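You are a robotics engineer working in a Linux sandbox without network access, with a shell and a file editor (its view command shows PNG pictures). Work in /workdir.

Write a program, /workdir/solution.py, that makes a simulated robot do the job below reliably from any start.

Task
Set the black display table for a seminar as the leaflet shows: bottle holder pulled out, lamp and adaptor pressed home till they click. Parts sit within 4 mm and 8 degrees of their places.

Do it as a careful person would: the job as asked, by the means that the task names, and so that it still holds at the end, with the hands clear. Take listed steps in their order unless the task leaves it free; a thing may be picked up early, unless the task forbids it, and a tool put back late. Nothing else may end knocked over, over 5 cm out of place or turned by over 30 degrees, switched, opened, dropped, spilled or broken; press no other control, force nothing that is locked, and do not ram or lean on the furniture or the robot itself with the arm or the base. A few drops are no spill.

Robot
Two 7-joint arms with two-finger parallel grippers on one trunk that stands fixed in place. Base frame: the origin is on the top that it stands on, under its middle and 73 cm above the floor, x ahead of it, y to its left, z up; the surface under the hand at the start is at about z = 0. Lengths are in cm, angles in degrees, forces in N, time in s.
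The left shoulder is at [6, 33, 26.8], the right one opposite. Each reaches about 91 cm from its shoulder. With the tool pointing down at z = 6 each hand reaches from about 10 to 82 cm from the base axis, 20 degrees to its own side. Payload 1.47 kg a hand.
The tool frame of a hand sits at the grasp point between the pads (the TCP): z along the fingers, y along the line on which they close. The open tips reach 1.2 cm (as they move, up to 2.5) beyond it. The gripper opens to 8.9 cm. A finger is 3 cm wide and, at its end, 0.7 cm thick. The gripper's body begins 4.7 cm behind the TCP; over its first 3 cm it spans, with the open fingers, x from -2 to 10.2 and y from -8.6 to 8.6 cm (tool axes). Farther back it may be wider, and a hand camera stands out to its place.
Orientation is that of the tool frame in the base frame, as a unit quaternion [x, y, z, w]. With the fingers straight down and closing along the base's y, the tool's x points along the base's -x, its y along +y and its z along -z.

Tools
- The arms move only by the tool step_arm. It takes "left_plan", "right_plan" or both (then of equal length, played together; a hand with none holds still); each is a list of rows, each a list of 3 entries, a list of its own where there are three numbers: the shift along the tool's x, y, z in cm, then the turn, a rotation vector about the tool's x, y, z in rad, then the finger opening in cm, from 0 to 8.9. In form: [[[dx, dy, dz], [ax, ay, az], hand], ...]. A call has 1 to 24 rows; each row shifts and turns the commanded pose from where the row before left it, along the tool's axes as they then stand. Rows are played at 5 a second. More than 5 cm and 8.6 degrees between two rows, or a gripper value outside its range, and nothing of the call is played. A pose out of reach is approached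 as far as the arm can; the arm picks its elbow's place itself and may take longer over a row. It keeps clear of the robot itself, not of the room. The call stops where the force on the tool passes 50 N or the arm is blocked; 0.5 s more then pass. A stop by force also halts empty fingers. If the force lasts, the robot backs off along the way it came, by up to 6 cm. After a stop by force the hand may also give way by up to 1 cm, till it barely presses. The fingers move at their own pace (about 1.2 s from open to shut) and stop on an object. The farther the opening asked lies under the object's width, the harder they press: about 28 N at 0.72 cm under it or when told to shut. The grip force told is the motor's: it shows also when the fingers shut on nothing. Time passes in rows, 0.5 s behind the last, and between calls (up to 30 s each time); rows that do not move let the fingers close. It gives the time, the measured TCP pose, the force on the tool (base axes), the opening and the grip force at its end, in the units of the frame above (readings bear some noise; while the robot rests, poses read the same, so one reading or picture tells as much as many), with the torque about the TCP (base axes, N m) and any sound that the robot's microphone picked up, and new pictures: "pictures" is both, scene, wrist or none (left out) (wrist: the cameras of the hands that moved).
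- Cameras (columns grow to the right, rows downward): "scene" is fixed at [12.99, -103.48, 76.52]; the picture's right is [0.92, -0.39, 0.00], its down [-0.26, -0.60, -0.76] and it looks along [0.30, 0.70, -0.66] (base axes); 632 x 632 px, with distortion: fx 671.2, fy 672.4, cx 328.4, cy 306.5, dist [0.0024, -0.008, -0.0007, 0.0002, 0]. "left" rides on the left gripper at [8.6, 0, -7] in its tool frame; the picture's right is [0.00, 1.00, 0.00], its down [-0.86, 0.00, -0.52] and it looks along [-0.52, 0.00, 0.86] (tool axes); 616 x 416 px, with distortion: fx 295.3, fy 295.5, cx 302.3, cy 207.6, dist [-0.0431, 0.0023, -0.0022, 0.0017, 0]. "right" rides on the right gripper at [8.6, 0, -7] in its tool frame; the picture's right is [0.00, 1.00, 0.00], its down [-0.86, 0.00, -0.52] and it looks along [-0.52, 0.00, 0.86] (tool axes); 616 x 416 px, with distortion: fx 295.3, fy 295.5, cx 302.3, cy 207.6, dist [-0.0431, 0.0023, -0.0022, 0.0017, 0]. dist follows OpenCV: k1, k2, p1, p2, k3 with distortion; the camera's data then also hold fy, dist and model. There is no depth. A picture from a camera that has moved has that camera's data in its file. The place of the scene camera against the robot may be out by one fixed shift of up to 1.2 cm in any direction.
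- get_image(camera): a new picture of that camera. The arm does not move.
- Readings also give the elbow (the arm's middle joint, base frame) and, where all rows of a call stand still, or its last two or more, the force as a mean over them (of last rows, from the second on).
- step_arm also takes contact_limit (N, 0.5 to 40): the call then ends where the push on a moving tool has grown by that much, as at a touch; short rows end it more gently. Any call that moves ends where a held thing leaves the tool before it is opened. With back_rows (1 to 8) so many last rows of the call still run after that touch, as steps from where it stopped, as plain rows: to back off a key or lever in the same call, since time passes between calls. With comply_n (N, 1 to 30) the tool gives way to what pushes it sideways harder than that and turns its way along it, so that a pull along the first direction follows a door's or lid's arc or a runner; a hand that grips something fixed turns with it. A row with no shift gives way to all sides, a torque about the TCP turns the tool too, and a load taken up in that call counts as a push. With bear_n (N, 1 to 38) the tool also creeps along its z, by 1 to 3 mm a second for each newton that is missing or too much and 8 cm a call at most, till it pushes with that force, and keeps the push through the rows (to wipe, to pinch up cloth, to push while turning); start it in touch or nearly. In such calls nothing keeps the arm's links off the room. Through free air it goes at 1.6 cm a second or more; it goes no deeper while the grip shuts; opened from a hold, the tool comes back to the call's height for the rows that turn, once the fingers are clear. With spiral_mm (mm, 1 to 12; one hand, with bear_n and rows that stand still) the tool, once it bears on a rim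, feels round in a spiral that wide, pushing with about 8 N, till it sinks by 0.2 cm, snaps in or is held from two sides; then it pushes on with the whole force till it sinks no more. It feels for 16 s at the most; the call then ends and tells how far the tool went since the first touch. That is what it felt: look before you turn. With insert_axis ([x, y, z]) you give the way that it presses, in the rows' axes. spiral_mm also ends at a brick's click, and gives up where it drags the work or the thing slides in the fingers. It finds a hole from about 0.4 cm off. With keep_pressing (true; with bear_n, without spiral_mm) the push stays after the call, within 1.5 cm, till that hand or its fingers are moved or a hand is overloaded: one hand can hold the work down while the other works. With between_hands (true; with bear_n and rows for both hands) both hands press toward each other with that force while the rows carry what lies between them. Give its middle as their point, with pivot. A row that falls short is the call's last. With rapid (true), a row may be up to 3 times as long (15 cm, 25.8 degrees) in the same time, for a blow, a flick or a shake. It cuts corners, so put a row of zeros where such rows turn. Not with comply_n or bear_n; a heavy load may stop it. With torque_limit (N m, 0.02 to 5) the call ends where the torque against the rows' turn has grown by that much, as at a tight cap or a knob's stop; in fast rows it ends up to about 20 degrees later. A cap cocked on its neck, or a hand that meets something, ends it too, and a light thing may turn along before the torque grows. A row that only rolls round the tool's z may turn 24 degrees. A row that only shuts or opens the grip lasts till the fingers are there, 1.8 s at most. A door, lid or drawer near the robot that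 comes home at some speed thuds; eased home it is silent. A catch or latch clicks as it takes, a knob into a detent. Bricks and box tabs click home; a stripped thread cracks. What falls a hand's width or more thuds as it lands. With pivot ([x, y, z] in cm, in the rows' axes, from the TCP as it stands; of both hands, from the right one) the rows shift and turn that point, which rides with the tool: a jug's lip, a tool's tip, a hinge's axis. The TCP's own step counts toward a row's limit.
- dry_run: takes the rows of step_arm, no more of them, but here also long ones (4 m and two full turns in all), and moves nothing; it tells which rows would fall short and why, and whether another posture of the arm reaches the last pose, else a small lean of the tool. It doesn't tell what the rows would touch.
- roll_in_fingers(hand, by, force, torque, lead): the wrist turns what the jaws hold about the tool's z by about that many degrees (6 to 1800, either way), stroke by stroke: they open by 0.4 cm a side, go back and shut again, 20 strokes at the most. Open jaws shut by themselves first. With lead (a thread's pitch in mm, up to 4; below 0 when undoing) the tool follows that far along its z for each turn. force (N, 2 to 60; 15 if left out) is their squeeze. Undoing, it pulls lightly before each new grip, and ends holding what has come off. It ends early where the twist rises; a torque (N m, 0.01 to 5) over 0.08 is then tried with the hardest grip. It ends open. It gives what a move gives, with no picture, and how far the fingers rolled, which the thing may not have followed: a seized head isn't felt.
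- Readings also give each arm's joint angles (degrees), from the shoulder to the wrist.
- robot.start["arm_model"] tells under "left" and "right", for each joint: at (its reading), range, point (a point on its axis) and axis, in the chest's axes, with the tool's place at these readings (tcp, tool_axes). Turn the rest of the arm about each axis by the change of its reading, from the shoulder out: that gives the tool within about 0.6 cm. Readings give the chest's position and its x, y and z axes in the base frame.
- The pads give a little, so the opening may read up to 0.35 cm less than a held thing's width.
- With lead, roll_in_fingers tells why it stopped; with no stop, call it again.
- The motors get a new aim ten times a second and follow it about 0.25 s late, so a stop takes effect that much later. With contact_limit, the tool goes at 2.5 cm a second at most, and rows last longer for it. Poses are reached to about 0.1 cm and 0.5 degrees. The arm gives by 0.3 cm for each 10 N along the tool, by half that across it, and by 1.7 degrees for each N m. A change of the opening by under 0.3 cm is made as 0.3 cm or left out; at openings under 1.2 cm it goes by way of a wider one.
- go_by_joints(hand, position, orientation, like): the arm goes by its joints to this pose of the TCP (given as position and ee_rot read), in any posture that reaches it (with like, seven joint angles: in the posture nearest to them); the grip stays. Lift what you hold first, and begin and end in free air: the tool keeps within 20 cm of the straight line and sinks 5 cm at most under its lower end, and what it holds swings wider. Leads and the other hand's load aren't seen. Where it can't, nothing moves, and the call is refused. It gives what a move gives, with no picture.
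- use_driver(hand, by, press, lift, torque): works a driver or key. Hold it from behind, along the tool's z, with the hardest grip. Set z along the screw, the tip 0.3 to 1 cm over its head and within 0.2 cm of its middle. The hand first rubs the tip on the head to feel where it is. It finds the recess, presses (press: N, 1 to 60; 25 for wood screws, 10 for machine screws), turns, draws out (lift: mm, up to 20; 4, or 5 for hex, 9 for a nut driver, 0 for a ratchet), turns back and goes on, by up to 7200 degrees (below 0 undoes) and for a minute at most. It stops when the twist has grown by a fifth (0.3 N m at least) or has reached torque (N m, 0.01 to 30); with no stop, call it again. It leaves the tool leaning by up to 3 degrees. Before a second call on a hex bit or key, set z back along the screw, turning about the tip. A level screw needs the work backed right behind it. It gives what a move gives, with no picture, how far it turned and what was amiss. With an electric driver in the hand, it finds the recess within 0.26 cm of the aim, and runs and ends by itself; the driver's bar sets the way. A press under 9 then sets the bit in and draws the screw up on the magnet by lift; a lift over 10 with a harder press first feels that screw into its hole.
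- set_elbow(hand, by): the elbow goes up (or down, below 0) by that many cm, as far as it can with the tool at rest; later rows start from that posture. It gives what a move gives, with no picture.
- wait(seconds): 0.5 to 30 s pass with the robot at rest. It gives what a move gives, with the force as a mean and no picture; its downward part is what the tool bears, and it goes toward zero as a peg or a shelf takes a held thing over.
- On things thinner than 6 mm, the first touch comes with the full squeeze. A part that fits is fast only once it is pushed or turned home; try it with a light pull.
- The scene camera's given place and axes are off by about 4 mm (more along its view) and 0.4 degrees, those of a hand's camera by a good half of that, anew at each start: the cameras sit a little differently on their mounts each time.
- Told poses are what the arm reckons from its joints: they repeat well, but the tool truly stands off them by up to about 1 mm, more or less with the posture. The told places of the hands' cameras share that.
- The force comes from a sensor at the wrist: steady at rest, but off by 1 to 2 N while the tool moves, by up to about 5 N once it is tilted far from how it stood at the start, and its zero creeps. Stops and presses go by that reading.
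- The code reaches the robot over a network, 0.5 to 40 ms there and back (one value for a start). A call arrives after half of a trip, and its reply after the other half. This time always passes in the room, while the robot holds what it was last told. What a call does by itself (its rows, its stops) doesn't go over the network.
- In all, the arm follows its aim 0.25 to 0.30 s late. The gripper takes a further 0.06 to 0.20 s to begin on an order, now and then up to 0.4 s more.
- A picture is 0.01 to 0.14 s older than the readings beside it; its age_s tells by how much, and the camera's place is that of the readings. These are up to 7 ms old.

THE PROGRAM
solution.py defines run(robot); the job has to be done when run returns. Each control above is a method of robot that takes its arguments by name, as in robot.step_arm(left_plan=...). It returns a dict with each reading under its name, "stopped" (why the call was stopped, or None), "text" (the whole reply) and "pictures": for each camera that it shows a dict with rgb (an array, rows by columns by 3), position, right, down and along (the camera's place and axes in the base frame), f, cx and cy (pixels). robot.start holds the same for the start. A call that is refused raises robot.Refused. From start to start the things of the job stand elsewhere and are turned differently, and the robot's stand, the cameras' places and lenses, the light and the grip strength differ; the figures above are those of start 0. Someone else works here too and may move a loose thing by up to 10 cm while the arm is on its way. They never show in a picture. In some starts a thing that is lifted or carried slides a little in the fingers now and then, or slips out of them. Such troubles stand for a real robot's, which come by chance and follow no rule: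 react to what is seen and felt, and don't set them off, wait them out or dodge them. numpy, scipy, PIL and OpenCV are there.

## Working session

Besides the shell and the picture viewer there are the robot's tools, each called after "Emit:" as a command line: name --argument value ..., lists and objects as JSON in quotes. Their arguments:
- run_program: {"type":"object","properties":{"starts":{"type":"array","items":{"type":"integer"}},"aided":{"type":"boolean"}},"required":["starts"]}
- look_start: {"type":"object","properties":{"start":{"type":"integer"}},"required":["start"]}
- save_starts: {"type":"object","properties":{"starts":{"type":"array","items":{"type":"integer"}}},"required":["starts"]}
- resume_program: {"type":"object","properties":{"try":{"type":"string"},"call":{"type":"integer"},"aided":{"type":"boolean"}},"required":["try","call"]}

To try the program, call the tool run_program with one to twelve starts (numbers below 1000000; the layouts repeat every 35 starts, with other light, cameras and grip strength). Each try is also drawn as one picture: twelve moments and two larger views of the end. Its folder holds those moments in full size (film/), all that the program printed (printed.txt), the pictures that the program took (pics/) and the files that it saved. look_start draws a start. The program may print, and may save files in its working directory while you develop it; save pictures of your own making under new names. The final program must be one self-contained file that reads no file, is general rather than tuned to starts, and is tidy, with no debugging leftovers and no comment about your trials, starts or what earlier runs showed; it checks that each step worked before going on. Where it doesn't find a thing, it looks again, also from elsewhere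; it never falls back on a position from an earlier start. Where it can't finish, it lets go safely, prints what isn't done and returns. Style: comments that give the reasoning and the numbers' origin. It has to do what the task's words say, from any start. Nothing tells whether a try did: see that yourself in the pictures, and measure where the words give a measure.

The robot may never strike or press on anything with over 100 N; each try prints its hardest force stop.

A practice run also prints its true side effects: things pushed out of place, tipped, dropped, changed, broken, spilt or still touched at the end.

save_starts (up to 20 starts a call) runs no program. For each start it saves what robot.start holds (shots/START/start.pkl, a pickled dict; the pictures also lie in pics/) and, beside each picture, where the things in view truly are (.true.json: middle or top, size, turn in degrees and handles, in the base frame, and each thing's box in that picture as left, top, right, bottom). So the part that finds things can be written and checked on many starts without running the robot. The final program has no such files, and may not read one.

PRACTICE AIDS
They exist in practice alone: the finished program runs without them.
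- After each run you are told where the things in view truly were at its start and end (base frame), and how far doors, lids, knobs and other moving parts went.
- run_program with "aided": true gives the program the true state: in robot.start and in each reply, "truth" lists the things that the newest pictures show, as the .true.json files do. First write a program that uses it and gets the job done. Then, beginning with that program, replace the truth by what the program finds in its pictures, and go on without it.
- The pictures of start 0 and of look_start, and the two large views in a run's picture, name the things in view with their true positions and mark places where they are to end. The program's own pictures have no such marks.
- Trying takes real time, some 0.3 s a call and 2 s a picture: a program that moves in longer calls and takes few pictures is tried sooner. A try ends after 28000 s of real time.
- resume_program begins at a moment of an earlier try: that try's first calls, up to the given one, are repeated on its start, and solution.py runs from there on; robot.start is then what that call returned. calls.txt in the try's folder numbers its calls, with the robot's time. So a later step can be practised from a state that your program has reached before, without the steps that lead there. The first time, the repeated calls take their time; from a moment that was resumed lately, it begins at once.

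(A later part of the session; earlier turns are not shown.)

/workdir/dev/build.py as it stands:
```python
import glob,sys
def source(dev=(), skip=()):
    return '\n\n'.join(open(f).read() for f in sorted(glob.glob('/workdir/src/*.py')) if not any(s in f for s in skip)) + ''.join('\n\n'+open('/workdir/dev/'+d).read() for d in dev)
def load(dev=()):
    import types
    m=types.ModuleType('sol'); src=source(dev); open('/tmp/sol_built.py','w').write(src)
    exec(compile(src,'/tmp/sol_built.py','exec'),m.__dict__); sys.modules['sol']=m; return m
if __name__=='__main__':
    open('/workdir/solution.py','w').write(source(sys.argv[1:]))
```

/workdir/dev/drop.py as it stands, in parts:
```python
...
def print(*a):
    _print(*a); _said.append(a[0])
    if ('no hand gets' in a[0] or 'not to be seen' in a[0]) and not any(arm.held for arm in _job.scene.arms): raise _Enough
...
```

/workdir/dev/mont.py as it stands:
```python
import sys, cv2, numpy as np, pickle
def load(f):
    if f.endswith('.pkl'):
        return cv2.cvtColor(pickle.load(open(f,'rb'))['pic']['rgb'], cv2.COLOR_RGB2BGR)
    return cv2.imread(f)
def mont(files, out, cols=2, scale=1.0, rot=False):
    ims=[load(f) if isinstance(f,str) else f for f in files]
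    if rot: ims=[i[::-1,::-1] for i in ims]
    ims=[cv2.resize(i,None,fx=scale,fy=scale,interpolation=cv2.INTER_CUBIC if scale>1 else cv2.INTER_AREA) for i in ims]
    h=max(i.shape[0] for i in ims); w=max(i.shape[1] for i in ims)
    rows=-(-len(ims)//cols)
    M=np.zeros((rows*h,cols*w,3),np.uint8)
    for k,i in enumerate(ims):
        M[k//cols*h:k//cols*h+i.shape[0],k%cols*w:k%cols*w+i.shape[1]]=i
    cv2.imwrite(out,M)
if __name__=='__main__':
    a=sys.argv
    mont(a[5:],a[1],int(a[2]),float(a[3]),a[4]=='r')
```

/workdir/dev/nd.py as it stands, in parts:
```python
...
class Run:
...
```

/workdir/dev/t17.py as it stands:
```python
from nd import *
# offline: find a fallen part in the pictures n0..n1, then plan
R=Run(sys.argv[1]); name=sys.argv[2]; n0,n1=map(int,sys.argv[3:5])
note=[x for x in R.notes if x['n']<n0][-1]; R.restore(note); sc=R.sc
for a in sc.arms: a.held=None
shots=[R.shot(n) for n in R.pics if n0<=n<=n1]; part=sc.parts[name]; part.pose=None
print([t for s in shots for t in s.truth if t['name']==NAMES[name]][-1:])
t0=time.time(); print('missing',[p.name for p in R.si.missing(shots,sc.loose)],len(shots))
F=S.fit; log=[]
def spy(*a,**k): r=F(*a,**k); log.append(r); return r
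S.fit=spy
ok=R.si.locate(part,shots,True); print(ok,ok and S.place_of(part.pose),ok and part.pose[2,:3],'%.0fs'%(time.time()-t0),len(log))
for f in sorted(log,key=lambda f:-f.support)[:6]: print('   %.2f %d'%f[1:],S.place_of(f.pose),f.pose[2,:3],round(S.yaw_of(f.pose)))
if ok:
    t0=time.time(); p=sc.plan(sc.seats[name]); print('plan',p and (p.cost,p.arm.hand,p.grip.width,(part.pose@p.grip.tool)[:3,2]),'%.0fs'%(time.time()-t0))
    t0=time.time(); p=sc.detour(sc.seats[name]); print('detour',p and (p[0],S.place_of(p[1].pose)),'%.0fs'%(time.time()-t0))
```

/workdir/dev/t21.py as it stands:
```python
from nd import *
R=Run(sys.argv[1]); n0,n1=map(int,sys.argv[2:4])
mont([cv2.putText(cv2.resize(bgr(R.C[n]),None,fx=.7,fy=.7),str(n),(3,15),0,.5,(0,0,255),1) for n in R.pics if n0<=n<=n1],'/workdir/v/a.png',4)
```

```bash
cd /workdir; for d in runs/019_*; do echo "## $d"; grep -E "^!!|DROPPED|GAVEUP|detour|  plan |force stop|force on|locate.*tilt [1-9]|locate.*False|JUDGE" $d/log.txt | sed -E 's/, /,/g; s/Trouble: the //; s/ width/ w/' | grep -v "was let fall" | cut -c1-170; done
```

```text
## runs/019_start137
  52 locate adaptor 9 ([-4.9,7.4,1.5],'up',[-0.0,1.0,-0.0]) err [0.11,-0.08,0.0] yaw -1.1 tilt 90
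  plan pen block right 2.18 w 3.2 tilt 15.0
DROPPED pen block 81 from [-4.0,-20.0,14.0] to [([-7.2,-16.5,1.6],-40.0,90)]
  95 locate pen block 4 ([-7.1,-16.5,1.6],'up',[-0.0,1.0,0.0]) err [0.12,-0.04,-0.0] yaw -0.4 tilt 90
  detour pen block (np.float64(9.4),[37.8,-10.0,8.9])
  plan pen block left 9.2 w 6.0 tilt 32.1
  plan pen block left 0.19 w 3.2 tilt 1.43
  plan first marker right 0.0 w 1.4 tilt 0.0
DROPPED first marker 194 from [14.0,16.0,20.0] to [([13.8,37.6,7.1],-105.0,0),([12.2,31.8,7.1],-105.0,0)]
  208 locate first marker 4 False 
  221 locate first marker 8 False 
  245 locate first marker 12 False 
  270 locate first marker 16 False 
  292 locate first marker 20 False 
!! 292 first marker is not to be seen
GAVEUP put the first marker in its place
  plan second marker left 0.0 w 1.4 tilt 0.0
DROPPED second marker 311 from [14.0,26.0,18.0] to [([13.8,37.6,7.1],-105.0,0),([12.2,31.8,7.1],-105.0,0)]
  325 locate second marker 4 False 
  348 locate second marker 8 False 
  371 locate second marker 12 False 
  393 locate second marker 16 False 
  415 locate second marker 20 False 
!! 415 second marker is not to be seen
GAVEUP put the second marker in its place
  detour adaptor (np.float64(6.0),[14.0,9.0,2.9])
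  plan adaptor left 5.99 w 4.4 tilt 30.0
DROPPED adaptor 438 from [-15.0,40.0,12.0] to [([-5.1,7.5,1.5],-148.0,90)]
  453 locate adaptor 4 ([-15.2,39.5,3.1],'up',[-0.14,-0.17,0.97]) err [-10.15,32.04,1.62] yaw 11.4 tilt 90
  plan adaptor right 0.0 w 3.0 tilt 13.06
!! 508 right hand fell short of its aim
   # 509 go_by_joints 940.0 stops so far: 1,the hardest at 55 N | stopped (right hand): the force on the tool passed its limit at 55 N (the readings are from after the st
  566 locate adaptor 4 ([-17.2,42.9,1.5],'up',[0.0,1.0,0.0]) err [0.01,0.08,-0.0] yaw 0.4 tilt 90
  detour adaptor (np.float64(12.9),[9.0,21.0,2.9])
  plan adaptor right 10.73 w 4.4 tilt 60.0
  plan lamp post right 0.0 w 1.2 tilt 0.0
DROPPED lamp post 629 from [6.0,7.0,22.0] to [([5.9,7.4,15.2],-175.0,0)]
  643 locate lamp post 4 False 
  656 locate lamp post 8 False 
  679 locate lamp post 12 False 
  plan lamp post right 0.0 w 1.2 tilt 7.91
!! 707 lamp post is no longer where it was
  720 locate lamp post 4 False 
  732 locate lamp post 8 False 
  plan lamp post right 0.0 w 1.2 tilt 11.84
  plan lamp post right 0.0 w 1.2 tilt 11.84
  plan lamp post right 0.09 w 1.2 tilt 11.84
  plan lamp post right 0.34 w 1.2 tilt 11.84
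!! 785 lamp post is no longer where it was
  detour lamp post None
!! 798 Trouble: no hand gets at the lamp post
GAVEUP put the lamp post in its place
  plan bottle left 0.0 w 3.1 tilt 0.0
DROPPED bottle 840 from [-18.0,23.0,19.0] to [([-13.2,39.9,2.9],38.0,90)]
  855 locate bottle 4 ([-13.1,39.8,2.9],'up',[-0.06,1.0,-0.03]) err [0.08,-0.05,-0.03] yaw 0.0 tilt 90
  plan bottle right 4.1 w 5.8 tilt 3.85
  plan tablet right 0.87 w 0.8 tilt 0.0
DROPPED tablet 920 from [2.0,-31.0,17.0] to [([1.1,-30.8,8.1],9.0,0)]
  plan tablet right 0.91 w 0.8 tilt 0.0
  plan phone right 0.0 w 0.8 tilt 0.0
DROPPED phone 1003 from [3.0,-32.0,18.0] to [([-0.4,-43.5,2.0],-31.0,100)]
  1021 locate phone 4 ([-0.5,-43.7,1.9],'up',[0.12,0.97,0.22]) err [-0.05,-0.2,-0.08] yaw 1.5 tilt 100
  detour phone (np.float64(5.9),[32.8,-67.3,8.2])
  plan phone right 5.91 w 6.8 tilt 18.37
  plan phone right 0.0 w 0.8 tilt 0.72
  plan phone right 1.93 w 0.8 tilt 34.73
JUDGE bloc [9.9,6.9,6.9] y-91 t180; mark [12.6,10.2,7.4] y-154 t90; mark [7.9,25.8,7.4] y-97 t90; adap [10.4,-10.1,8.3] y-90 t0; post [6.0,7.4,15.2] y-175 t0; head [-18.7
## runs/019_start141
  plan pen block left 2.27 w 6.0 tilt 15.0
DROPPED pen block 77 from [-11.0,2.0,12.0] to [([-13.4,2.1,1.6],99.0,90)]
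  92 locate pen block 4 ([-13.3,2.1,1.6],'up',[0.0,1.0,0.0]) err [0.14,0.07,-0.0] yaw -0.1 tilt 90
  detour bottle (np.float64(0.1),[9.0,15.0,8.3])
  plan bottle right 0.09 w 3.1 tilt 0.0
DROPPED bottle 123 from [-21.0,37.0,14.0] to [([-20.5,35.1,8.3],56.0,0)]
  plan pen block left 5.25 w 6.0 tilt 30.0
  plan first marker left 0.05 w 1.4 tilt 0.0
DROPPED first marker 201 from [15.0,25.0,18.0] to [([17.7,40.1,7.1],-127.0,0),([15.2,25.1,12.6],-93.0,0)]
  215 locate first marker 4 False 
  236 locate first marker 8 False 
  257 locate first marker 12 False 
  277 locate first marker 16 False 
  296 locate first marker 20 False 
!! 296 first marker is not to be seen
GAVEUP put the first marker in its place
  plan second marker left 0.0 w 1.4 tilt 0.0
DROPPED second marker 315 from [18.0,40.0,16.0] to [([17.7,40.1,7.1],-130.0,0),([15.2,25.1,12.6],-93.0,0)]
  plan second marker left 0.0 w 1.4 tilt 0.0
  plan adaptor left 4.09 w 4.4 tilt 30.0
!! 367 adaptor is no longer where it was
  388 locate adaptor 3 ([-11.3,-1.1,2.2],'up',[-1.0,0.0,-0.0]) err [0.01,0.03,-0.0] yaw -9.8 tilt 90
  detour adaptor (np.float64(19.8),[9.0,-21.0,1.5])
  plan adaptor right 13.07 w 5.9 tilt 46.24
DROPPED adaptor 406 from [-11.0,-1.0,11.0] to [([-6.3,4.5,2.2],170.0,90)]
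  420 locate adaptor 4 ([-6.3,4.6,2.2],'up',[-1.0,0.0,0.0]) err [-0.01,0.11,-0.0] yaw 31.5 tilt 90
  detour adaptor (np.float64(2.5),[34.8,0.1,9.7])
  plan adaptor left 2.5 w 3.0 tilt 15.0
!! 469 adaptor did not stay where it was put
  481 locate adaptor 4 ([-9.9,22.6,1.2],'up',[0.01,0.07,1.0]) err [-0.04,0.15,-1.76] yaw -1.1 tilt 180
  plan adaptor right 0.12 w 3.0 tilt 4.12
!! 526 right hand fell short of its aim
  plan adaptor right 0.0 w 3.0 tilt 3.29
!! 573 right hand fell short of its aim
GAVEUP put the adaptor in its place
  plan lamp post right 0.0 w 1.2 tilt 0.0
DROPPED lamp post 607 from [21.0,30.0,19.0] to [([21.4,29.6,9.7],-126.0,0)]
  plan lamp post right 0.0 w 1.2 tilt 4.71
  plan lamp head right 5.0 w 2.6 tilt 30.0
DROPPED lamp head 678 from [-4.0,-20.0,14.0] to [([-7.7,-20.5,1.0],-150.0,0)]
  detour lamp head (np.float64(12.9),[9.0,-15.0,1.3])
  plan lamp head right 9.79 w 2.0 tilt 30.0
!! 745 lamp head did not stay where it was put
  plan lamp head right 1.79 w 2.6 tilt 15.0
!! 768 fingers met something at the lamp head
  782 locate lamp post 4 False 
  795 locate lamp post 8 False 
  816 locate lamp post 12 False 
  836 locate lamp post 16 False 
  856 locate lamp post 20 False 
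!! 856 lamp post is not to be seen
GAVEUP put the lamp head in its place
    plan = self.make_room(functools.partial(self.scene.plan,seat))
## runs/019_start150
  plan pen block right 0.2 w 3.2 tilt 0.0
DROPPED pen block 105 from [-3.0,13.0,14.0] to [([-5.8,14.2,1.6],-116.0,90)]
  119 locate pen block 4 ([-5.9,14.2,1.6],'up',[-0.0,1.0,0.0]) err [-0.06,-0.02,-0.0] yaw -0.0 tilt 90
  detour pen block (np.float64(13.2),[9.0,-9.0,1.6])
  plan pen block left 4.19 w 4.4 tilt 15.0
!! 140 fingers met something at the pen block
  153 locate pen block 4 ([-5.9,14.3,1.6],'up',[0.0,1.0,-0.0]) err [-0.08,0.04,-0.0] yaw 0.2 tilt 90
  plan pen block right 4.55 w 6.0 tilt 30.0
  plan first marker left 0.36 w 1.4 tilt 0.0
DROPPED first marker 226 from [8.0,21.0,19.0] to [([2.5,36.3,7.1],-90.0,0),([2.5,30.3,7.1],-90.0,0)]
  240 locate first marker 4 False 
  263 locate first marker 8 False 
  284 locate first marker 12 False 
  305 locate first marker 16 False 
  326 locate first marker 20 False 
!! 326 first marker is not to be seen
GAVEUP put the first marker in its place
  plan second marker left 0.44 w 1.4 tilt 0.0
DROPPED second marker 346 from [8.0,28.0,19.0] to [([2.5,36.3,7.1],-90.0,0),([2.5,30.3,7.1],-90.0,0)]
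  plan second marker left 2.63 w 1.4 tilt 0.0
!! 415 second marker did not go home
  plan second marker left 2.41 w 1.4 tilt 0.28
!! 485 second marker did not go home
  542 locate second marker 4 ([7.9,40.7,0.7],'up',[-0.0,1.0,-0.0]) err [0.1,0.01,-0.9] yaw 0.0 tilt 99
  plan second marker left 2.98 w 1.4 tilt 0.0
!! 604 second marker did not go home
  622 locate second marker 4 ([6.2,14.5,7.4],'up',[-0.0,1.0,0.0]) err [-0.02,0.01,-0.0] yaw 0.0 tilt 90
  plan second marker left 4.82 w 1.4 tilt 15.0
!! 684 second marker did not go home
GAVEUP put the second marker in its place
  plan adaptor right 4.18 w 3.0 tilt 15.0
DROPPED adaptor 730 from [-3.0,21.0,15.0] to [([-11.4,21.4,1.5],-115.0,90)]
  744 locate adaptor 4 ([-11.4,21.3,1.5],'up',[0.0,1.0,-0.0]) err [-0.02,-0.11,-0.0] yaw -1.7 tilt 90
  detour adaptor (np.float64(5.6),[34.7,20.0,9.6])
  plan adaptor right 5.58 w 4.4 tilt 19.12
  plan adaptor left 0.0 w 3.0 tilt 3.59
  plan lamp post left 0.0 w 1.2 tilt 0.0
DROPPED lamp post 850 from [-7.0,8.0,21.0] to [([-6.5,7.9,8.5],9.0,0)]
  plan lamp post left 0.0 w 1.2 tilt 0.0
  plan lamp post left 0.0 w 1.2 tilt 0.0
!! 873 lamp post is no longer where it was
  plan lamp post left 0.0 w 1.2 tilt 0.0
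!! 891 lamp post is no longer where it was
  904 locate lamp post 4 False 
  927 locate lamp post 8 False 
  948 locate lamp post 12 False 
  969 locate lamp post 16 False 
  990 locate lamp post 20 False 
!! 990 lamp post is not to be seen
GAVEUP put the lamp post in its place
  plan bottle left 1.11 w 3.1 tilt 0.0
DROPPED bottle 1043 from [-4.0,37.0,20.0] to [([0.3,33.3,5.4],46.0,70)]
  1058 locate bottle 4 ([0.6,33.2,5.0],'up',[-0.08,0.97,0.23]) err [0.29,-0.15,-0.4] yaw 0.0 tilt 70
  plan bottle left 5.66 w 5.8 tilt 17.27
  plan bottle left 5.66 w 5.8 tilt 17.27
!! 1113 bottle did not go home
  plan bottle left 0.01 w 3.1 tilt 0.0
  plan tablet right 0.52 w 0.8 tilt 0.0
DROPPED tablet 1231 from [2.0,-2.0,20.0] to [([-10.1,-1.9,2.7],80.0,71)]
  1245 locate tablet 4 False 
  1257 locate tablet 8 False 
  1280 locate tablet 12 False 
  1301 locate tablet 16 False 
  1322 locate tablet 20 False 
!! 1322 tablet is not to be seen
GAVEUP put the tablet in its place
  plan phone right 0.06 w 0.8 tilt 0.0
DROPPED phone 1351 from [2.0,-18.0,20.0] to [([2.5,-18.9,12.4],90.0,0)]
  1365 locate phone 4 False 
  1377 locate phone 8 False 
  1398 locate phone 12 False 
  1419 locate phone 16 False 
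```

```bash
cut -c1-150 /tmp/fall.txt | sed 's/no hand gets at the.*[a-z] / /' | grep -v "OK [0-9]s\|OK [12][0-9]s"; grep -c OK /tmp/fall.txt
```

```text
2 L29 st 1 base [9, 0, 2] tab [-16, -3] yaw -132 |  FAIL  1s
2 L29 st 3 base [22, 3, 3] tab [-3, 0] yaw -158 |  FAIL  0s
14 L5 st 2 base [1, -14, 2] tab [-28, -12] yaw 167 | adap:r8.7 FAIL no free way for the right arm 7s
0 L29 st 1 base [35, -26, 1] tab [10, -29] yaw 12 |  FAIL  0s
1 L16 st 1 base [43, -30, 1] tab [13, -29] yaw 112 |  FAIL  0s
6 L15 st 1 base [43, 29, 1] tab [14, 31] yaw -77 |  FAIL  0s
8 L25 st 1 base [53, 16, 7] tab [23, 18] yaw 172 |  FAIL  0s
2 L29 st 4 base [12, -19, 1] tab [-13, -22] yaw -158 |  FAIL  2s
4 L25 st 4 base [26, -18, 1] tab [-4, -16] yaw -35 |  FAIL  2s
5 L23 st 0 base [29, -38, 1] tab [-1, -16] yaw -56 |  FAIL  0s
6 L15 st 1 base [25, -17, 1] tab [-4, -15] yaw 3 | head:l1.0 ->[9,-15,1] head:r12.8 OK 42s
8 L25 st 1 base [33, -13, 8] tab [3, -11] yaw 87 |  FAIL  26s
9 L14 st 4 base [24, -17, 1] tab [-6, -15] yaw -30 |  FAIL  3s
10 L27 st 4 base [24, -24, 1] tab [-1, -17] yaw 49 |  FAIL  0s
12 L21 st 0 base [18, -41, 1] tab [-7, -24] yaw 163 |  FAIL  1s
13 L31 st 4 base [29, -14, 1] tab [-1, -12] yaw 103 |  FAIL  1s
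14 L5 st 2 base [27, -24, 1] tab [-3, -22] yaw -91 |  FAIL  0s
0 L29 st 1 base [26, -31, 0] tab [1, -34] yaw -66 |  FAIL  17s
1 L16 st 2 base [29, -30, 0] tab [0, -28] yaw 152 |  FAIL  12s
2 L29 st 1 base [20, -21, 0] tab [-4, -24] yaw -98 |  FAIL  8s
3 L28 st 2 base [29, -22, 0] tab [-1, -20] yaw -149 |  FAIL  0s
4 L25 st 2 base [21, -23, 0] tab [-9, -21] yaw -35 | phon:l2.6 FAIL no free way for the left arm 5s
6 L15 st 1 base [37, -34, 0] tab [7, -32] yaw 3 | phon:r3.5 ->[38,20,7] phon:l8.2 ->[34,-38,8] phon:r0.0 OK 30s
9 L14 st 2 base [48, -31, 0] tab [18, -29] yaw -78 |  FAIL  0s
10 L27 st 2 base [20, -29, 0] tab [-5, -22] yaw 152 |  FAIL  0s
12 L21 st 1 base [42, -41, 7] tab [18, -24] yaw 83 |  FAIL  7s
66
```

```bash
cd /workdir && cat src/35_fitting.py; sed -n 9,60p src/30_camera.py
```

```text
# ---------------------------------------------------------------------------
# Finding shapes in pictures, and fitting them to the edges there
# ---------------------------------------------------------------------------

# support is the share of the shape's visible lines that lie on edges of the right
# colour, and count how many points of them are visible.
Fit = collections.namedtuple("Fit", "pose support count")
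Trace = collections.namedtuple("Trace", "shot points pixels across paints slopes")


def spread(x=0.0, y=0.0, z=0.0, roll=0.0, pitch=0.0, yaw=0.0):
    """How far a pose may be off (one standard deviation), in cm and rad."""
    return np.maximum([x, y, z, *np.radians([roll, pitch, yaw])], 1e-5)


def traces(shape, pose, shots, boxes):
    """The shape's lines in each of the pictures that shows some."""
    for shot in shots:
        lines = shot.lines(shape, pose, boxes)
        if len(lines) > 3:
            points, (pixels, across) = carry(pose, lines.points), shot.draw(lines, pose)
            yield Trace(shot, points, pixels, across, lines.paints, shot.slopes(points, across))


def lever(trace, frame):
    """Pixels across each line for each cm and rad by which it moves in that frame."""
    local, slopes = carry(inverse(frame), trace.points), trace.slopes @ frame[:3, :3]
    return np.hstack([slopes, np.cross(local, slopes)])


def nearest_edges(trace, reach):
    """The offsets and weights of the edges within reach cm, or 2 pixels, of the lines."""
    pixels = np.ceil(max(2.0, reach * np.median(length(trace.slopes))))
    return trace.shot.edges(trace.pixels, trace.across, trace.paints, pixels)


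def robust_step(levers, offsets, weights, moved, spreads):
    """The least squares step onto the edges, with outliers given less and less say."""
    step = np.zeros(len(moved))
    for scale in (3.0, 1.5, 1.0, 0.7, 0.7):
        weighted = levers.T * (weights / (1 + ((offsets - levers @ step) / scale) ** 2))
        step = np.linalg.solve(weighted @ levers + np.diag(spreads ** -2), weighted @ offsets - moved / spreads ** 2)
    return step


def best_leap(seen, frame, spreads):
    """Of many motions within the spreads, the one that puts most lines on edges.
    This keeps a fit from settling on the nearest edge when that is the wrong one."""
    motions = np.random.default_rng(0).standard_normal((1500, 6)) * np.linspace(0, 1.3, 1500)[:, None] ** 0.3
    merit, count = np.zeros(len(motions)), 0
    for trace in seen:
        shifts = (motions * spreads) @ lever(trace, frame).T
        reach = np.ceil(min(40.0, np.percentile(np.abs(shifts), 99) + 2))
        strength = step_up(trace.shot.edge_strength(trace.pixels, trace.across, trace.paints, reach)[1], 0.015, 0.15)
        blur = 1.5 + reach / 10
        strength = np.pad(cv2.GaussianBlur(strength.astype(np.float32), (31, 1), blur), ((0, 0), (1, 1)))
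        columns = np.clip(np.round(2 * (shifts + reach)).astype(int) + 1, 0, strength.shape[1] - 1)
        merit += strength[np.arange(len(strength)), columns].sum(axis=1)
        count += len(strength)
    return motions[np.argmax(merit / max(count, 1) - 0.002 * (motions ** 2).sum(axis=1))] * spreads


def fit(shape, pose, shots, boxes, spreads, frame=None, leaps=1):
    """Fit the shape to the pictures' edges, starting from pose. The spreads are in frame,
    else along the base's axes at the shape's middle. The boxes hide what is behind them."""
    frame = at(*carry(pose, shape.middle)) if frame is None else frame
    moved, start = np.zeros(6), inverse(frame) @ pose
    for stage, reach in enumerate([None] * leaps + [0.3, 0.15, 0.1]):
        here = frame @ twist(moved)
        seen = list(traces(shape, here @ start, shots, boxes))
        if not seen:
            return Fit(pose, 0.0, 0)
        pivot = at(*place_of(here) - place_of(frame)) @ frame
        if reach is None:
            moved += best_leap(seen, pivot, spreads / 2 ** stage)
        else:
            offsets, weights = np.hstack([nearest_edges(trace, reach) for trace in seen])
            levers = np.vstack([lever(trace, pivot) for trace in seen])
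            step = robust_step(levers, offsets, weights, moved, spreads)
            moved += step
    # An edge counts if it lies within a pixel and a half, or within a millimetre.
    near = np.abs(offsets - levers @ step) < np.maximum(1.5, 0.1 * length(levers[:, :3]))
    painted = np.concatenate([paint_inside(trace) for trace in seen])
    return Fit(frame @ twist(moved) @ start, float((weights * near * painted).mean()), len(weights))


def paint_inside(trace):
    """How well the colour just inside each line matches; 1 where it has no colour."""
    match = np.ones(len(trace.points))
    for paint in set(trace.paints) - {"", "light", "dark"}:
        rows = trace.paints == paint
        match[rows] = pick(trace.shot.painted(paint), (trace.pixels - 2.5 * trace.across)[rows])
    return 0.3 + 0.7 * match


def calibrate(shape, pose, shots, boxes):
    """Fit the cameras' mounts and the place of a shape that stands level, together.
    Seen from all sides, an error of the one cannot pass for an error of the other."""
    cameras = list(dict.fromkeys(shot.camera for shot in shots))
    spreads = np.concatenate([spread(1, 1, yaw=2)] + [spread(0.3, 0.3, 0.3, 0.4, 0.4, 0.4)] * len(cameras))
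    moved, start = np.zeros(len(spreads)), pose
    for reach in (0.6, 0.4, 0.25, 0.15, 0.1):
        levers, edges = [], []
        for trace in traces(shape, pose, shots, boxes):
            levers.append(np.hstack([lever(trace, pose)] + [
                -lever(trace, trace.shot.pose) * (camera is trace.shot.camera) for camera in cameras]))
            edges.append(nearest_edges(trace, reach))
        moved += robust_step(np.vstack(levers), *np.hstack(edges), moved, spreads)
        pose = start @ twist(moved[:6])
        for camera, error in zip(cameras, moved[6:].reshape(-1, 6)):
            camera.error = twist(error)
    return pose


def agreement(paint, points, shots, boxes):
    """How well the pictures that show each point agree that it has this colour."""
    votes, views = np.zeros(len(points)), np.zeros(len(points))
    for shot in shots:
        seen = shot.sees(points, boxes)
        if seen.any():
            votes[seen] += pick(shot.painted(paint), shot.project(points[seen]))
            views += seen
    # A place that few pictures show says little either way.
    return (votes + 0.1) / (views + 0.5)


def stencil(corners, cell):
    """Weights that give the mean inside a level outline less the mean just around it."""
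    half = int(length(corners[:, :2]).max() / cell) + 5
    inside = np.zeros((2 * half + 1, 2 * half + 1), np.uint8)
    cv2.fillConvexPoly(inside, np.round((corners[:, 1::-1] / cell + half) * 16).astype(np.int32), 1, shift=4)
    around = cv2.dilate(inside, np.ones((9, 9), np.uint8)) - inside
    return inside / inside.sum() - around / around.sum()


def sightings(faces, yaws, area, level, shots, boxes):
    """The likeliest level poses, at that height and within the Box area, for a thing with
    these faces; each with its merit, 0 to 1. The pictures are laid over each other at the height of each face:
    there alone they agree on that face's colour, and its outline is sought in that."""
    cell = max(0.25, min(np.ptp(face.corners[:, :2], axis=0).min() for face in faces) / 20)
    grid = np.stack(np.meshgrid(*(np.arange(area.low[i], area.high[i], cell) for i in (0, 1)), level,
                                indexing="ij"), axis=-1)[:, :, 0]
    merits = 0
    for face in faces:
        points = carry(area.pose, grid.reshape(-1, 3)) + face.corners[0, 2] * UP
        agreed = agreement(face.paint, points, shots, boxes).reshape(grid.shape[:2])
        merits += np.array([cv2.filter2D(agreed, -1, stencil(carry(turn("z", yaw), face.corners), cell))
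                            for yaw in yaws]) / len(faces)
    merit, turned, found = merits.max(axis=0), merits.argmax(axis=0), []
    while len(found) < 4 and merit.max() > 0.25:
        best = np.unravel_index(merit.argmax(), merit.shape)
        found.append((area.pose @ flat(*grid[best][:2], yaws[turned[best]], level), merit[best]))
        merit[length(grid - grid[best]) < 2.5] = 0
    return found
def paint_map(rgb, paint):
    """How well each pixel matches a colour, 0 to 1; rgb is balanced so that the white
    socket plate reads 200. Log ratios hold in light and shade alike. Each limit lies
    between the part's own ratio and the worktop's: green - red -0.11, green - blue 0.19."""
    red, green, blue = np.moveaxis(np.log(rgb + 6.0), -1, 0)
    if paint == "green":
        return step_up(green - red, -0.09, -0.02) * step_up(green - blue, 0.28, 0.5)
    if paint == "blue":
        return step_up(green - red, 0.05, 0.22) * step_up(blue - green, 0.12, 0.27)
    if paint == "purple":
        return step_up(red - green, 0.05, 0.18) * step_up(blue - green, 0.15, 0.5)
    if paint == "teal":
        return step_up(green - red, 0.3, 0.5) * step_up(blue - green, 0.25, 0.12)
    if paint == "red":
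        return step_up(red - green, 0.14, 0.24) * step_up(np.abs(green - blue), 0.16, 0.07)
    if paint == "timber":
        return step_up(red - green, 0.14, 0.18) * step_up(green - blue, 0.18, 0.26)
    if paint == "water":
        return step_up(blue - red, 0.05, 0.2)
    if paint == "warm":
        return step_up(red - blue, 0.1, 0.25)
    if paint == "white":
        return step_up(np.hypot(red - green, green - blue), 0.17, 0.07) * step_up(green, 4.3, 4.8)
    return step_up(green, 4.7, 4.25)  # black


def pick(image, pixels):
    """The image's values at sub-pixel places of any shape."""
    spots = pixels.reshape(-1, 2).astype(np.float32)
    # OpenCV takes maps of fewer than 32767 columns only.
    padded = np.resize(spots, (-(-len(spots) // 1024), 1024, 2))
    values = cv2.remap(image, padded, None, cv2.INTER_LINEAR, borderMode=cv2.BORDER_REPLICATE)
    return values.reshape(-1, *image.shape[2:])[:len(spots)].reshape(*pixels.shape[:-1], *image.shape[2:])


class Camera:
    """What is learned about one camera: the error of its mount and its colour cast."""

    def __init__(self):
        self.error = np.eye(4)
        self.gain = None


def finger_boxes(opening):
    """The fingers and their links as they hide things from the hand's camera."""
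    half, tip = opening / 2, tip_reach(opening)
    boxes = []
    for side in (np.eye(4), turn("z", 180)):
        boxes += [Box((-1.7, half, tip - 1.4), (1.7, half + 0.85, tip + 0.12), pose=side),
                  Box((-1.75, half, tip - 4.0), (1.75, half + 1.45, tip - 1.1), pose=side),
                  Box((-1.9, half, -9), (1.9, half + 5, tip - 3.2), pose=side)]
    return boxes + [Box((-3.5, -5.4, -15), (3.0, 5.4, -4.2))]
```

```bash
cd /workdir/dev && export OMP_NUM_THREADS=1 OPENBLAS_NUM_THREADS=1; python3 t21.py 019_start137 195 245; python3 t17.py 019_start137 "first marker" 195 221 | cut -c1-200
```

```text
[]
missing [] 8
False False False 9s 7
   1.00 8 [42.09 -0.1   7.1 ] [0. 0. 1.] 0
   0.52 321 [ 48.23 -51.41   7.4 ] [0. 1. 0.] 1
   0.52 320 [ 48.26 -51.42   7.31] [-0.06  1.   -0.  ] 1
   0.10 340 [ 48.31 -55.58   7.4 ] [-0.  1.  0.] -178
   0.09 335 [ 48.36 -55.6    7.28] [0.03 1.   0.  ] -178
   0.09 426 [ 40.98 -27.54  11.51] [-0.09 -0.03  1.  ] 89
```

View /workdir/v/a.png

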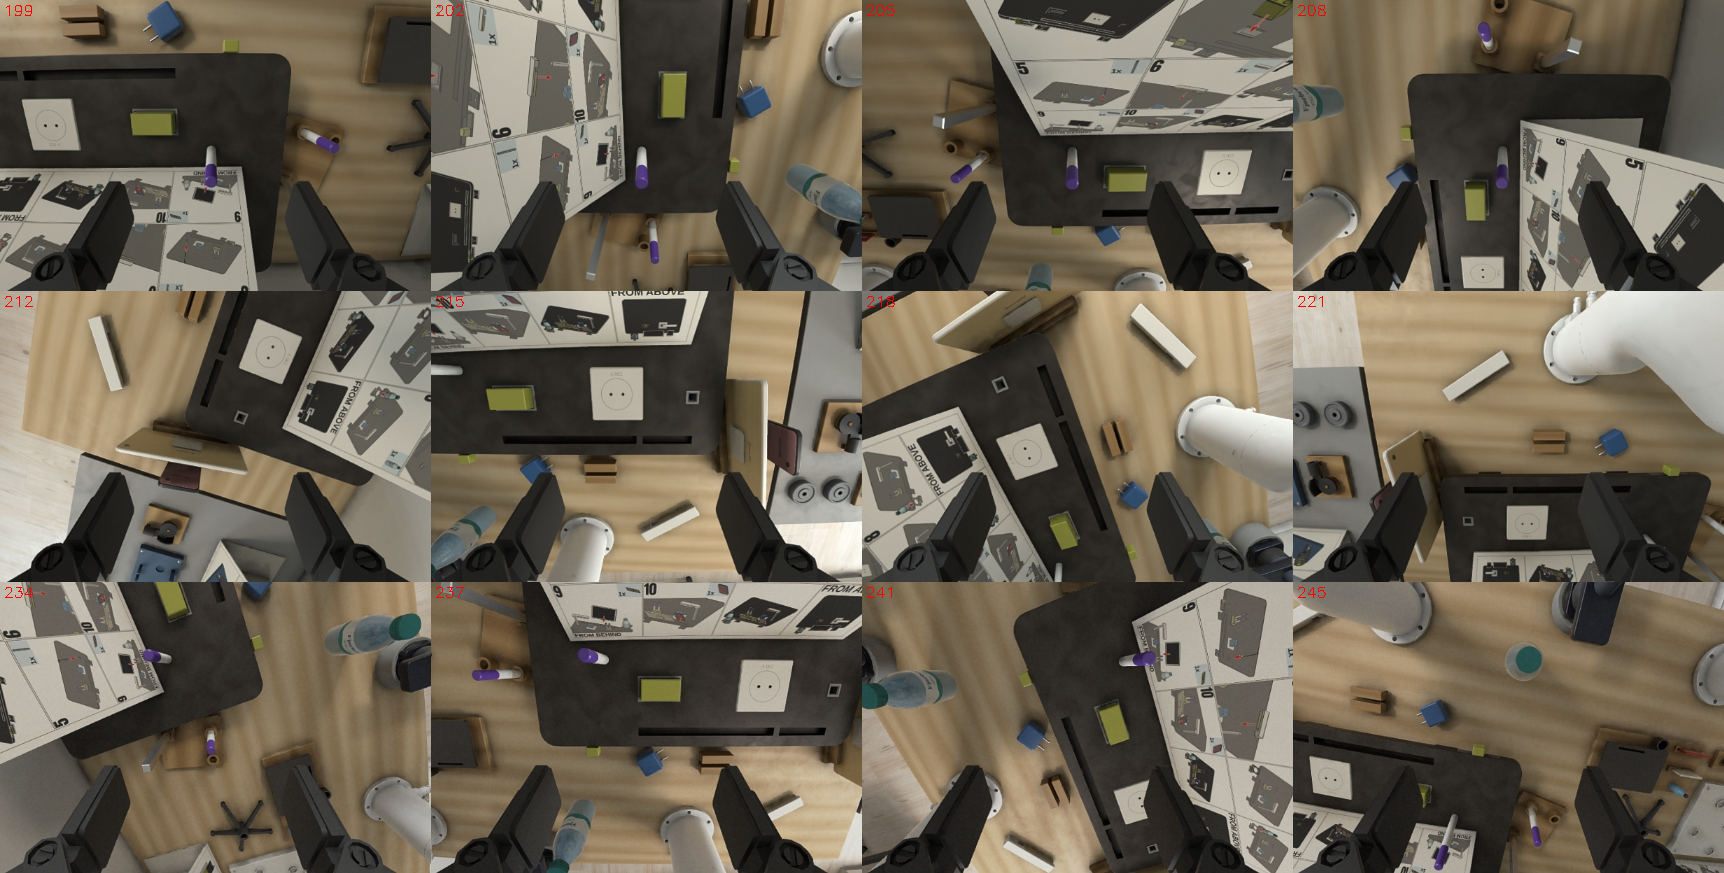

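```bash
cd /workdir/dev && export OMP_NUM_THREADS=1 OPENBLAS_NUM_THREADS=1; awk '/DROPPED adaptor/,/566 locate/' ../runs/019_start137/log.txt | cut -c1-230; python3 - <<'E'
from nd import *
R=Run('019_start137')
for n in range(500,512):
    c=R.C[n]; print(n,c[0],len(c[1].get('right_plan',[])),c[2].get('right_position'),c[2].get('right_joint angles'),c[2].get('right_wrist_force'),c[2].get('right_opening'))
E
python3 t21.py 019_start137 440 510
```

```text
DROPPED adaptor 438 from [-15.0, 40.0, 12.0] to [([-5.1, 7.5, 1.5], -148.0, 90)]
!! 438 Trouble: the adaptor was let fall
  LETGO adaptor True [15.51, 7.16, 13.33]
  453 locate adaptor 4 ([-15.2, 39.5, 3.1], 'up', [-0.14, -0.17, 0.97]) err [-10.15, 32.04, 1.62] yaw 11.4 tilt 90
== adaptor 453 840.5 cpu 207.45
  plan adaptor right 0.0 width 3.0 tilt 13.06
  470 check adaptor True 0.52/77 err [-9.93, 32.48, 1.62] yaw 12.1 tilt 90
  473 check adaptor True 0.45/79 err [-9.94, 32.44, 1.62] yaw 12.9 tilt 90
  478 rest 0.65/57 moved [0.02, 0.03, 0.0] ang 0.0 err [15.42, -28.8, -9.16] yaw 12.8 tilt 90
  486 hand 0.71/57 0.80 moved [-0.07, 0.0, 0.22] ang 0.19 err [0.03, 0.02, -0.05] yaw -0.2 tilt 8
      shift [-0.02, 0.03, 0.0] 0.98/153
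  489 hand 0.82/58 0.81 moved [0.0, 0.0, 0.0] ang 0.0 err [0.01, 0.01, -0.02] yaw -0.2 tilt 8
      shift [0.0, 0.07, -0.0] 0.97/137
   # 491 step_arm 915.5 stopped in row 4 (right hand): TOUCH
  493 hand 0.84/58 0.83 moved [0.0, 0.0, 0.0] ang 0.0 err [-0.01, -0.03, -0.01] yaw 0.3 tilt 9
   # 494 step_arm 917.8 stopped in row 3 (right hand): TOUCH
   # 495 step_arm 925.9 the right tool went since the first touch: [-0.19, -0.35, -1.07] | stopped in row 2 (right hand): it sank and bears again, or is held from two sides; the commanded pose is now the measured one
      SPIRAL [39.99, -42.38, 11.8]
   # 507 step_arm 934.9 heard: snap
!! 508 Trouble: the right hand fell short of its aim
  LETGO adaptor False [40.09, -42.18, 10.69]
   # 509 go_by_joints 940.0 stops so far: 1, the hardest at 55 N | stopped (right hand): the force on the tool passed its limit at 55 N (the readings are from after the stop); the commanded pose is now the measured one
   # 510 go_by_joints 943.5 heard: pop | stops so far: 1, the hardest at 55 N
   # 511 go_by_joints 944.8 stops so far: 1, the hardest at 55 N
   # 512 go_by_joints 946.2 stops so far: 1, the hardest at 55 N
   # 513 go_by_joints 948.4 stops so far: 1, the hardest at 55 N
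   # 514 go_by_joints 949.9 stops so far: 1, the hardest at 55 N
   # 515 go_by_joints 952.1 stops so far: 1, the hardest at 55 N
   # 516 go_by_joints 953.9 stops so far: 1, the hardest at 55 N
   # 517 wait 954.9 stops so far: 1, the hardest at 55 N
  518 hand 0.12/78 0.19 moved [0.0, 0.0, 0.0] ang 0.0 err [2.12, -0.36, -0.3] yaw -21.2 tilt 10
      shift [0.0, 0.0, 0.0] 0.00/0
   # 519 step_arm 957.4 stops so far: 1, the hardest at 55 N
   # 520 wait 958.4 stops so far: 1, the hardest at 55 N
  521 hand 0.16/78 0.18 moved [0.0, 0.0, 0.0] ang 0.0 err [2.15, -0.34, -0.32] yaw -20.7 tilt 10
      shift [0.0, 0.0, 0.0] 0.00/0
   # 522 step_arm 959.5 stops so far: 1, the hardest at 55 N
   # 523 step_arm 960.4 stops so far: 1, the hardest at 55 N | stopped in row 2 (right hand): TOUCH
   # 524 wait 961.4 stops so far: 1, the hardest at 55 N
  525 hand 0.13/78 0.17 moved [0.0, 0.0, 0.0] ang 0.0 err [2.13, -0.33, -0.3] yaw -20.2 tilt 9
   # 526 step_arm 962.9 stops so far: 1, the hardest at 55 N | stopped in row 4 (right hand): TOUCH
  526 insert False off [0.0, 0.05, 0.4]
   # 527 step_arm 965.0 stops so far: 1, the hardest at 55 N
   # 528 wait 966.0 stops so far: 1, the hardest at 55 N
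  529 hand 0.18/78 0.18 moved [0.0, 0.0, 0.0] ang 0.0 err [2.15, -0.35, -0.3] yaw -18.7 tilt 8
      shift [0.0, 0.0, 0.0] 0.00/0
   # 530 step_arm 968.3 stops so far: 1, the hardest at 55 N
   # 531 wait 969.3 stops so far: 1, the hardest at 55 N
  532 hand 0.14/78 0.17 moved [0.0, 0.0, 0.0] ang 0.0 err [2.21, -0.34, -0.23] yaw -19.2 tilt 8
      shift [0.0, 0.0, 0.0] 0.00/0
   # 533 step_arm 970.6 stops so far: 1, the hardest at 55 N
   # 534 step_arm 971.5 stops so far: 1, the hardest at 55 N | stopped in row 2 (right hand): TOUCH
   # 535 wait 972.5 stops so far: 1, the hardest at 55 N
  536 hand 0.13/78 0.18 moved [0.0, 0.0, 0.0] ang 0.0 err [2.21, -0.38, -0.18] yaw -18.0 tilt 7
   # 537 step_arm 974.1 stops so far: 1, the hardest at 55 N | stopped in row 4 (right hand): TOUCH
  537 insert True off [0.08, 0.05, 0.29]
   # 538 step_arm 975.0 stops so far: 1, the hardest at 55 N
   # 539 step_arm 977.0 stops so far: 1, the hardest at 55 N
   # 540 wait 978.0 stops so far: 1, the hardest at 55 N
   # 542 go_by_joints 979.3 stops so far: 1, the hardest at 55 N
   # 543 go_by_joints 982.0 stops so far: 1, the hardest at 55 N
   # 544 go_by_joints 983.0 stops so far: 1, the hardest at 55 N
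   # 545 step_arm 984.6 stops so far: 1, the hardest at 55 N
   # 546 wait 985.6 stops so far: 1, the hardest at 55 N
   # 548 go_by_joints 986.9 stops so far: 1, the hardest at 55 N
   # 549 go_by_joints 991.5 stops so far: 1, the hardest at 55 N
   # 550 wait 992.5 stops so far: 1, the hardest at 55 N
  551 confirm adaptor False 0.00/227 off 0.09 0.0 err [-3.52, 4.25, 1.45] yaw -16.0 tilt 90
   # 552 go_by_joints 993.8 stops so far: 1, the hardest at 55 N
   # 553 go_by_joints 999.2 stops so far: 1, the hardest at 55 N
   # 554 wait 1000.2 stops so far: 1, the hardest at 55 N
   # 556 go_by_joints 1003.6 stops so far: 1, the hardest at 55 N
   # 557 go_by_joints 1007.0 stops so far: 1, the hardest at 55 N
   # 558 wait 1008.0 stops so far: 1, the hardest at 55 N
   # 560 go_by_joints 1009.5 stops so far: 1, the hardest at 55 N
   # 561 go_by_joints 1011.2 stops so far: 1, the hardest at 55 N
   # 562 wait 1012.2 stops so far: 1, the hardest at 55 N
   # 564 go_by_joints 1014.9 stops so far: 1, the hardest at 55 N
   # 565 wait 1015.9 stops so far: 1, the hardest at 55 N
  566 locate adaptor 4 ([-17.2, 42.9, 1.5], 'up', [0.0, 1.0, 0.0]) err [0.01, 0.08, -0.0] yaw 0.4 tilt 90
500 step_arm 1 [40.06, -42.37, 11.7] [-12.8, -12.3, -2.8, 150.2, -0.3, 41.7, -105.4] [-8.6, 2.6, 22.0] 2.99
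501 step_arm 1 [40.09, -42.36, 11.63] [-12.8, -12.1, -2.7, 150.1, -0.4, 41.7, -105.2] [-10.4, 3.7, 26.3] 2.99
502 step_arm 1 [40.1, -42.36, 11.61] [-12.8, -12.1, -2.7, 150.1, -0.4, 41.7, -105.3] [-10.9, 5.8, 28.8] 2.99
503 step_arm 1 [40.1, -42.34, 11.55] [-12.8, -12.1, -2.7, 150.3, -0.5, 41.3, -105.2] [-11.2, 5.6, 31.0] 2.99
504 step_arm 1 [40.14, -42.31, 11.42] [-12.7, -11.7, -2.7, 150.2, -0.3, 41.3, -105.4] [-12.5, 7.3, 32.3] 2.99
505 step_arm 1 [40.15, -42.27, 11.22] [-12.7, -11.3, -2.7, 150.2, -0.2, 41.0, -105.4] [-13.7, 7.1, 35.2] 2.99
506 step_arm 1 [40.12, -42.23, 11.0] [-12.6, -11.3, -2.8, 150.7, -0.1, 40.2, -105.5] [-12.2, 9.3, 33.8] 2.99
507 step_arm 1 [40.11, -42.19, 10.74] [-12.6, -10.9, -2.7, 150.8, -0.2, 39.8, -105.4] [-11.7, 9.3, 33.4] 2.99
508 step_arm 4 [40.09, -42.18, 10.69] [-12.5, -11.1, -2.8, 151.0, -0.1, 39.5, -105.5] [-2.3, 6.1, 9.7] 2.99
509 go_by_joints 0 [40.7, -41.38, 10.97] [-11.5, -10.8, -3.0, 150.3, 2.2, 39.8, -60.3] [3.5, -0.2, -1.7] 4.93
510 go_by_joints 0 [43.88, -41.96, 24.59] [-11.1, -16.7, -3.2, 131.3, 1.5, 64.6, -59.1] [-0.1, -0.7, 0.8] 3.48
511 go_by_joints 0 [40.75, -41.35, 39.2] [-10.6, -22.7, -3.3, 112.4, 0.8, 89.5, -58.0] [0.0, -0.5, 1.0] 3.48
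```

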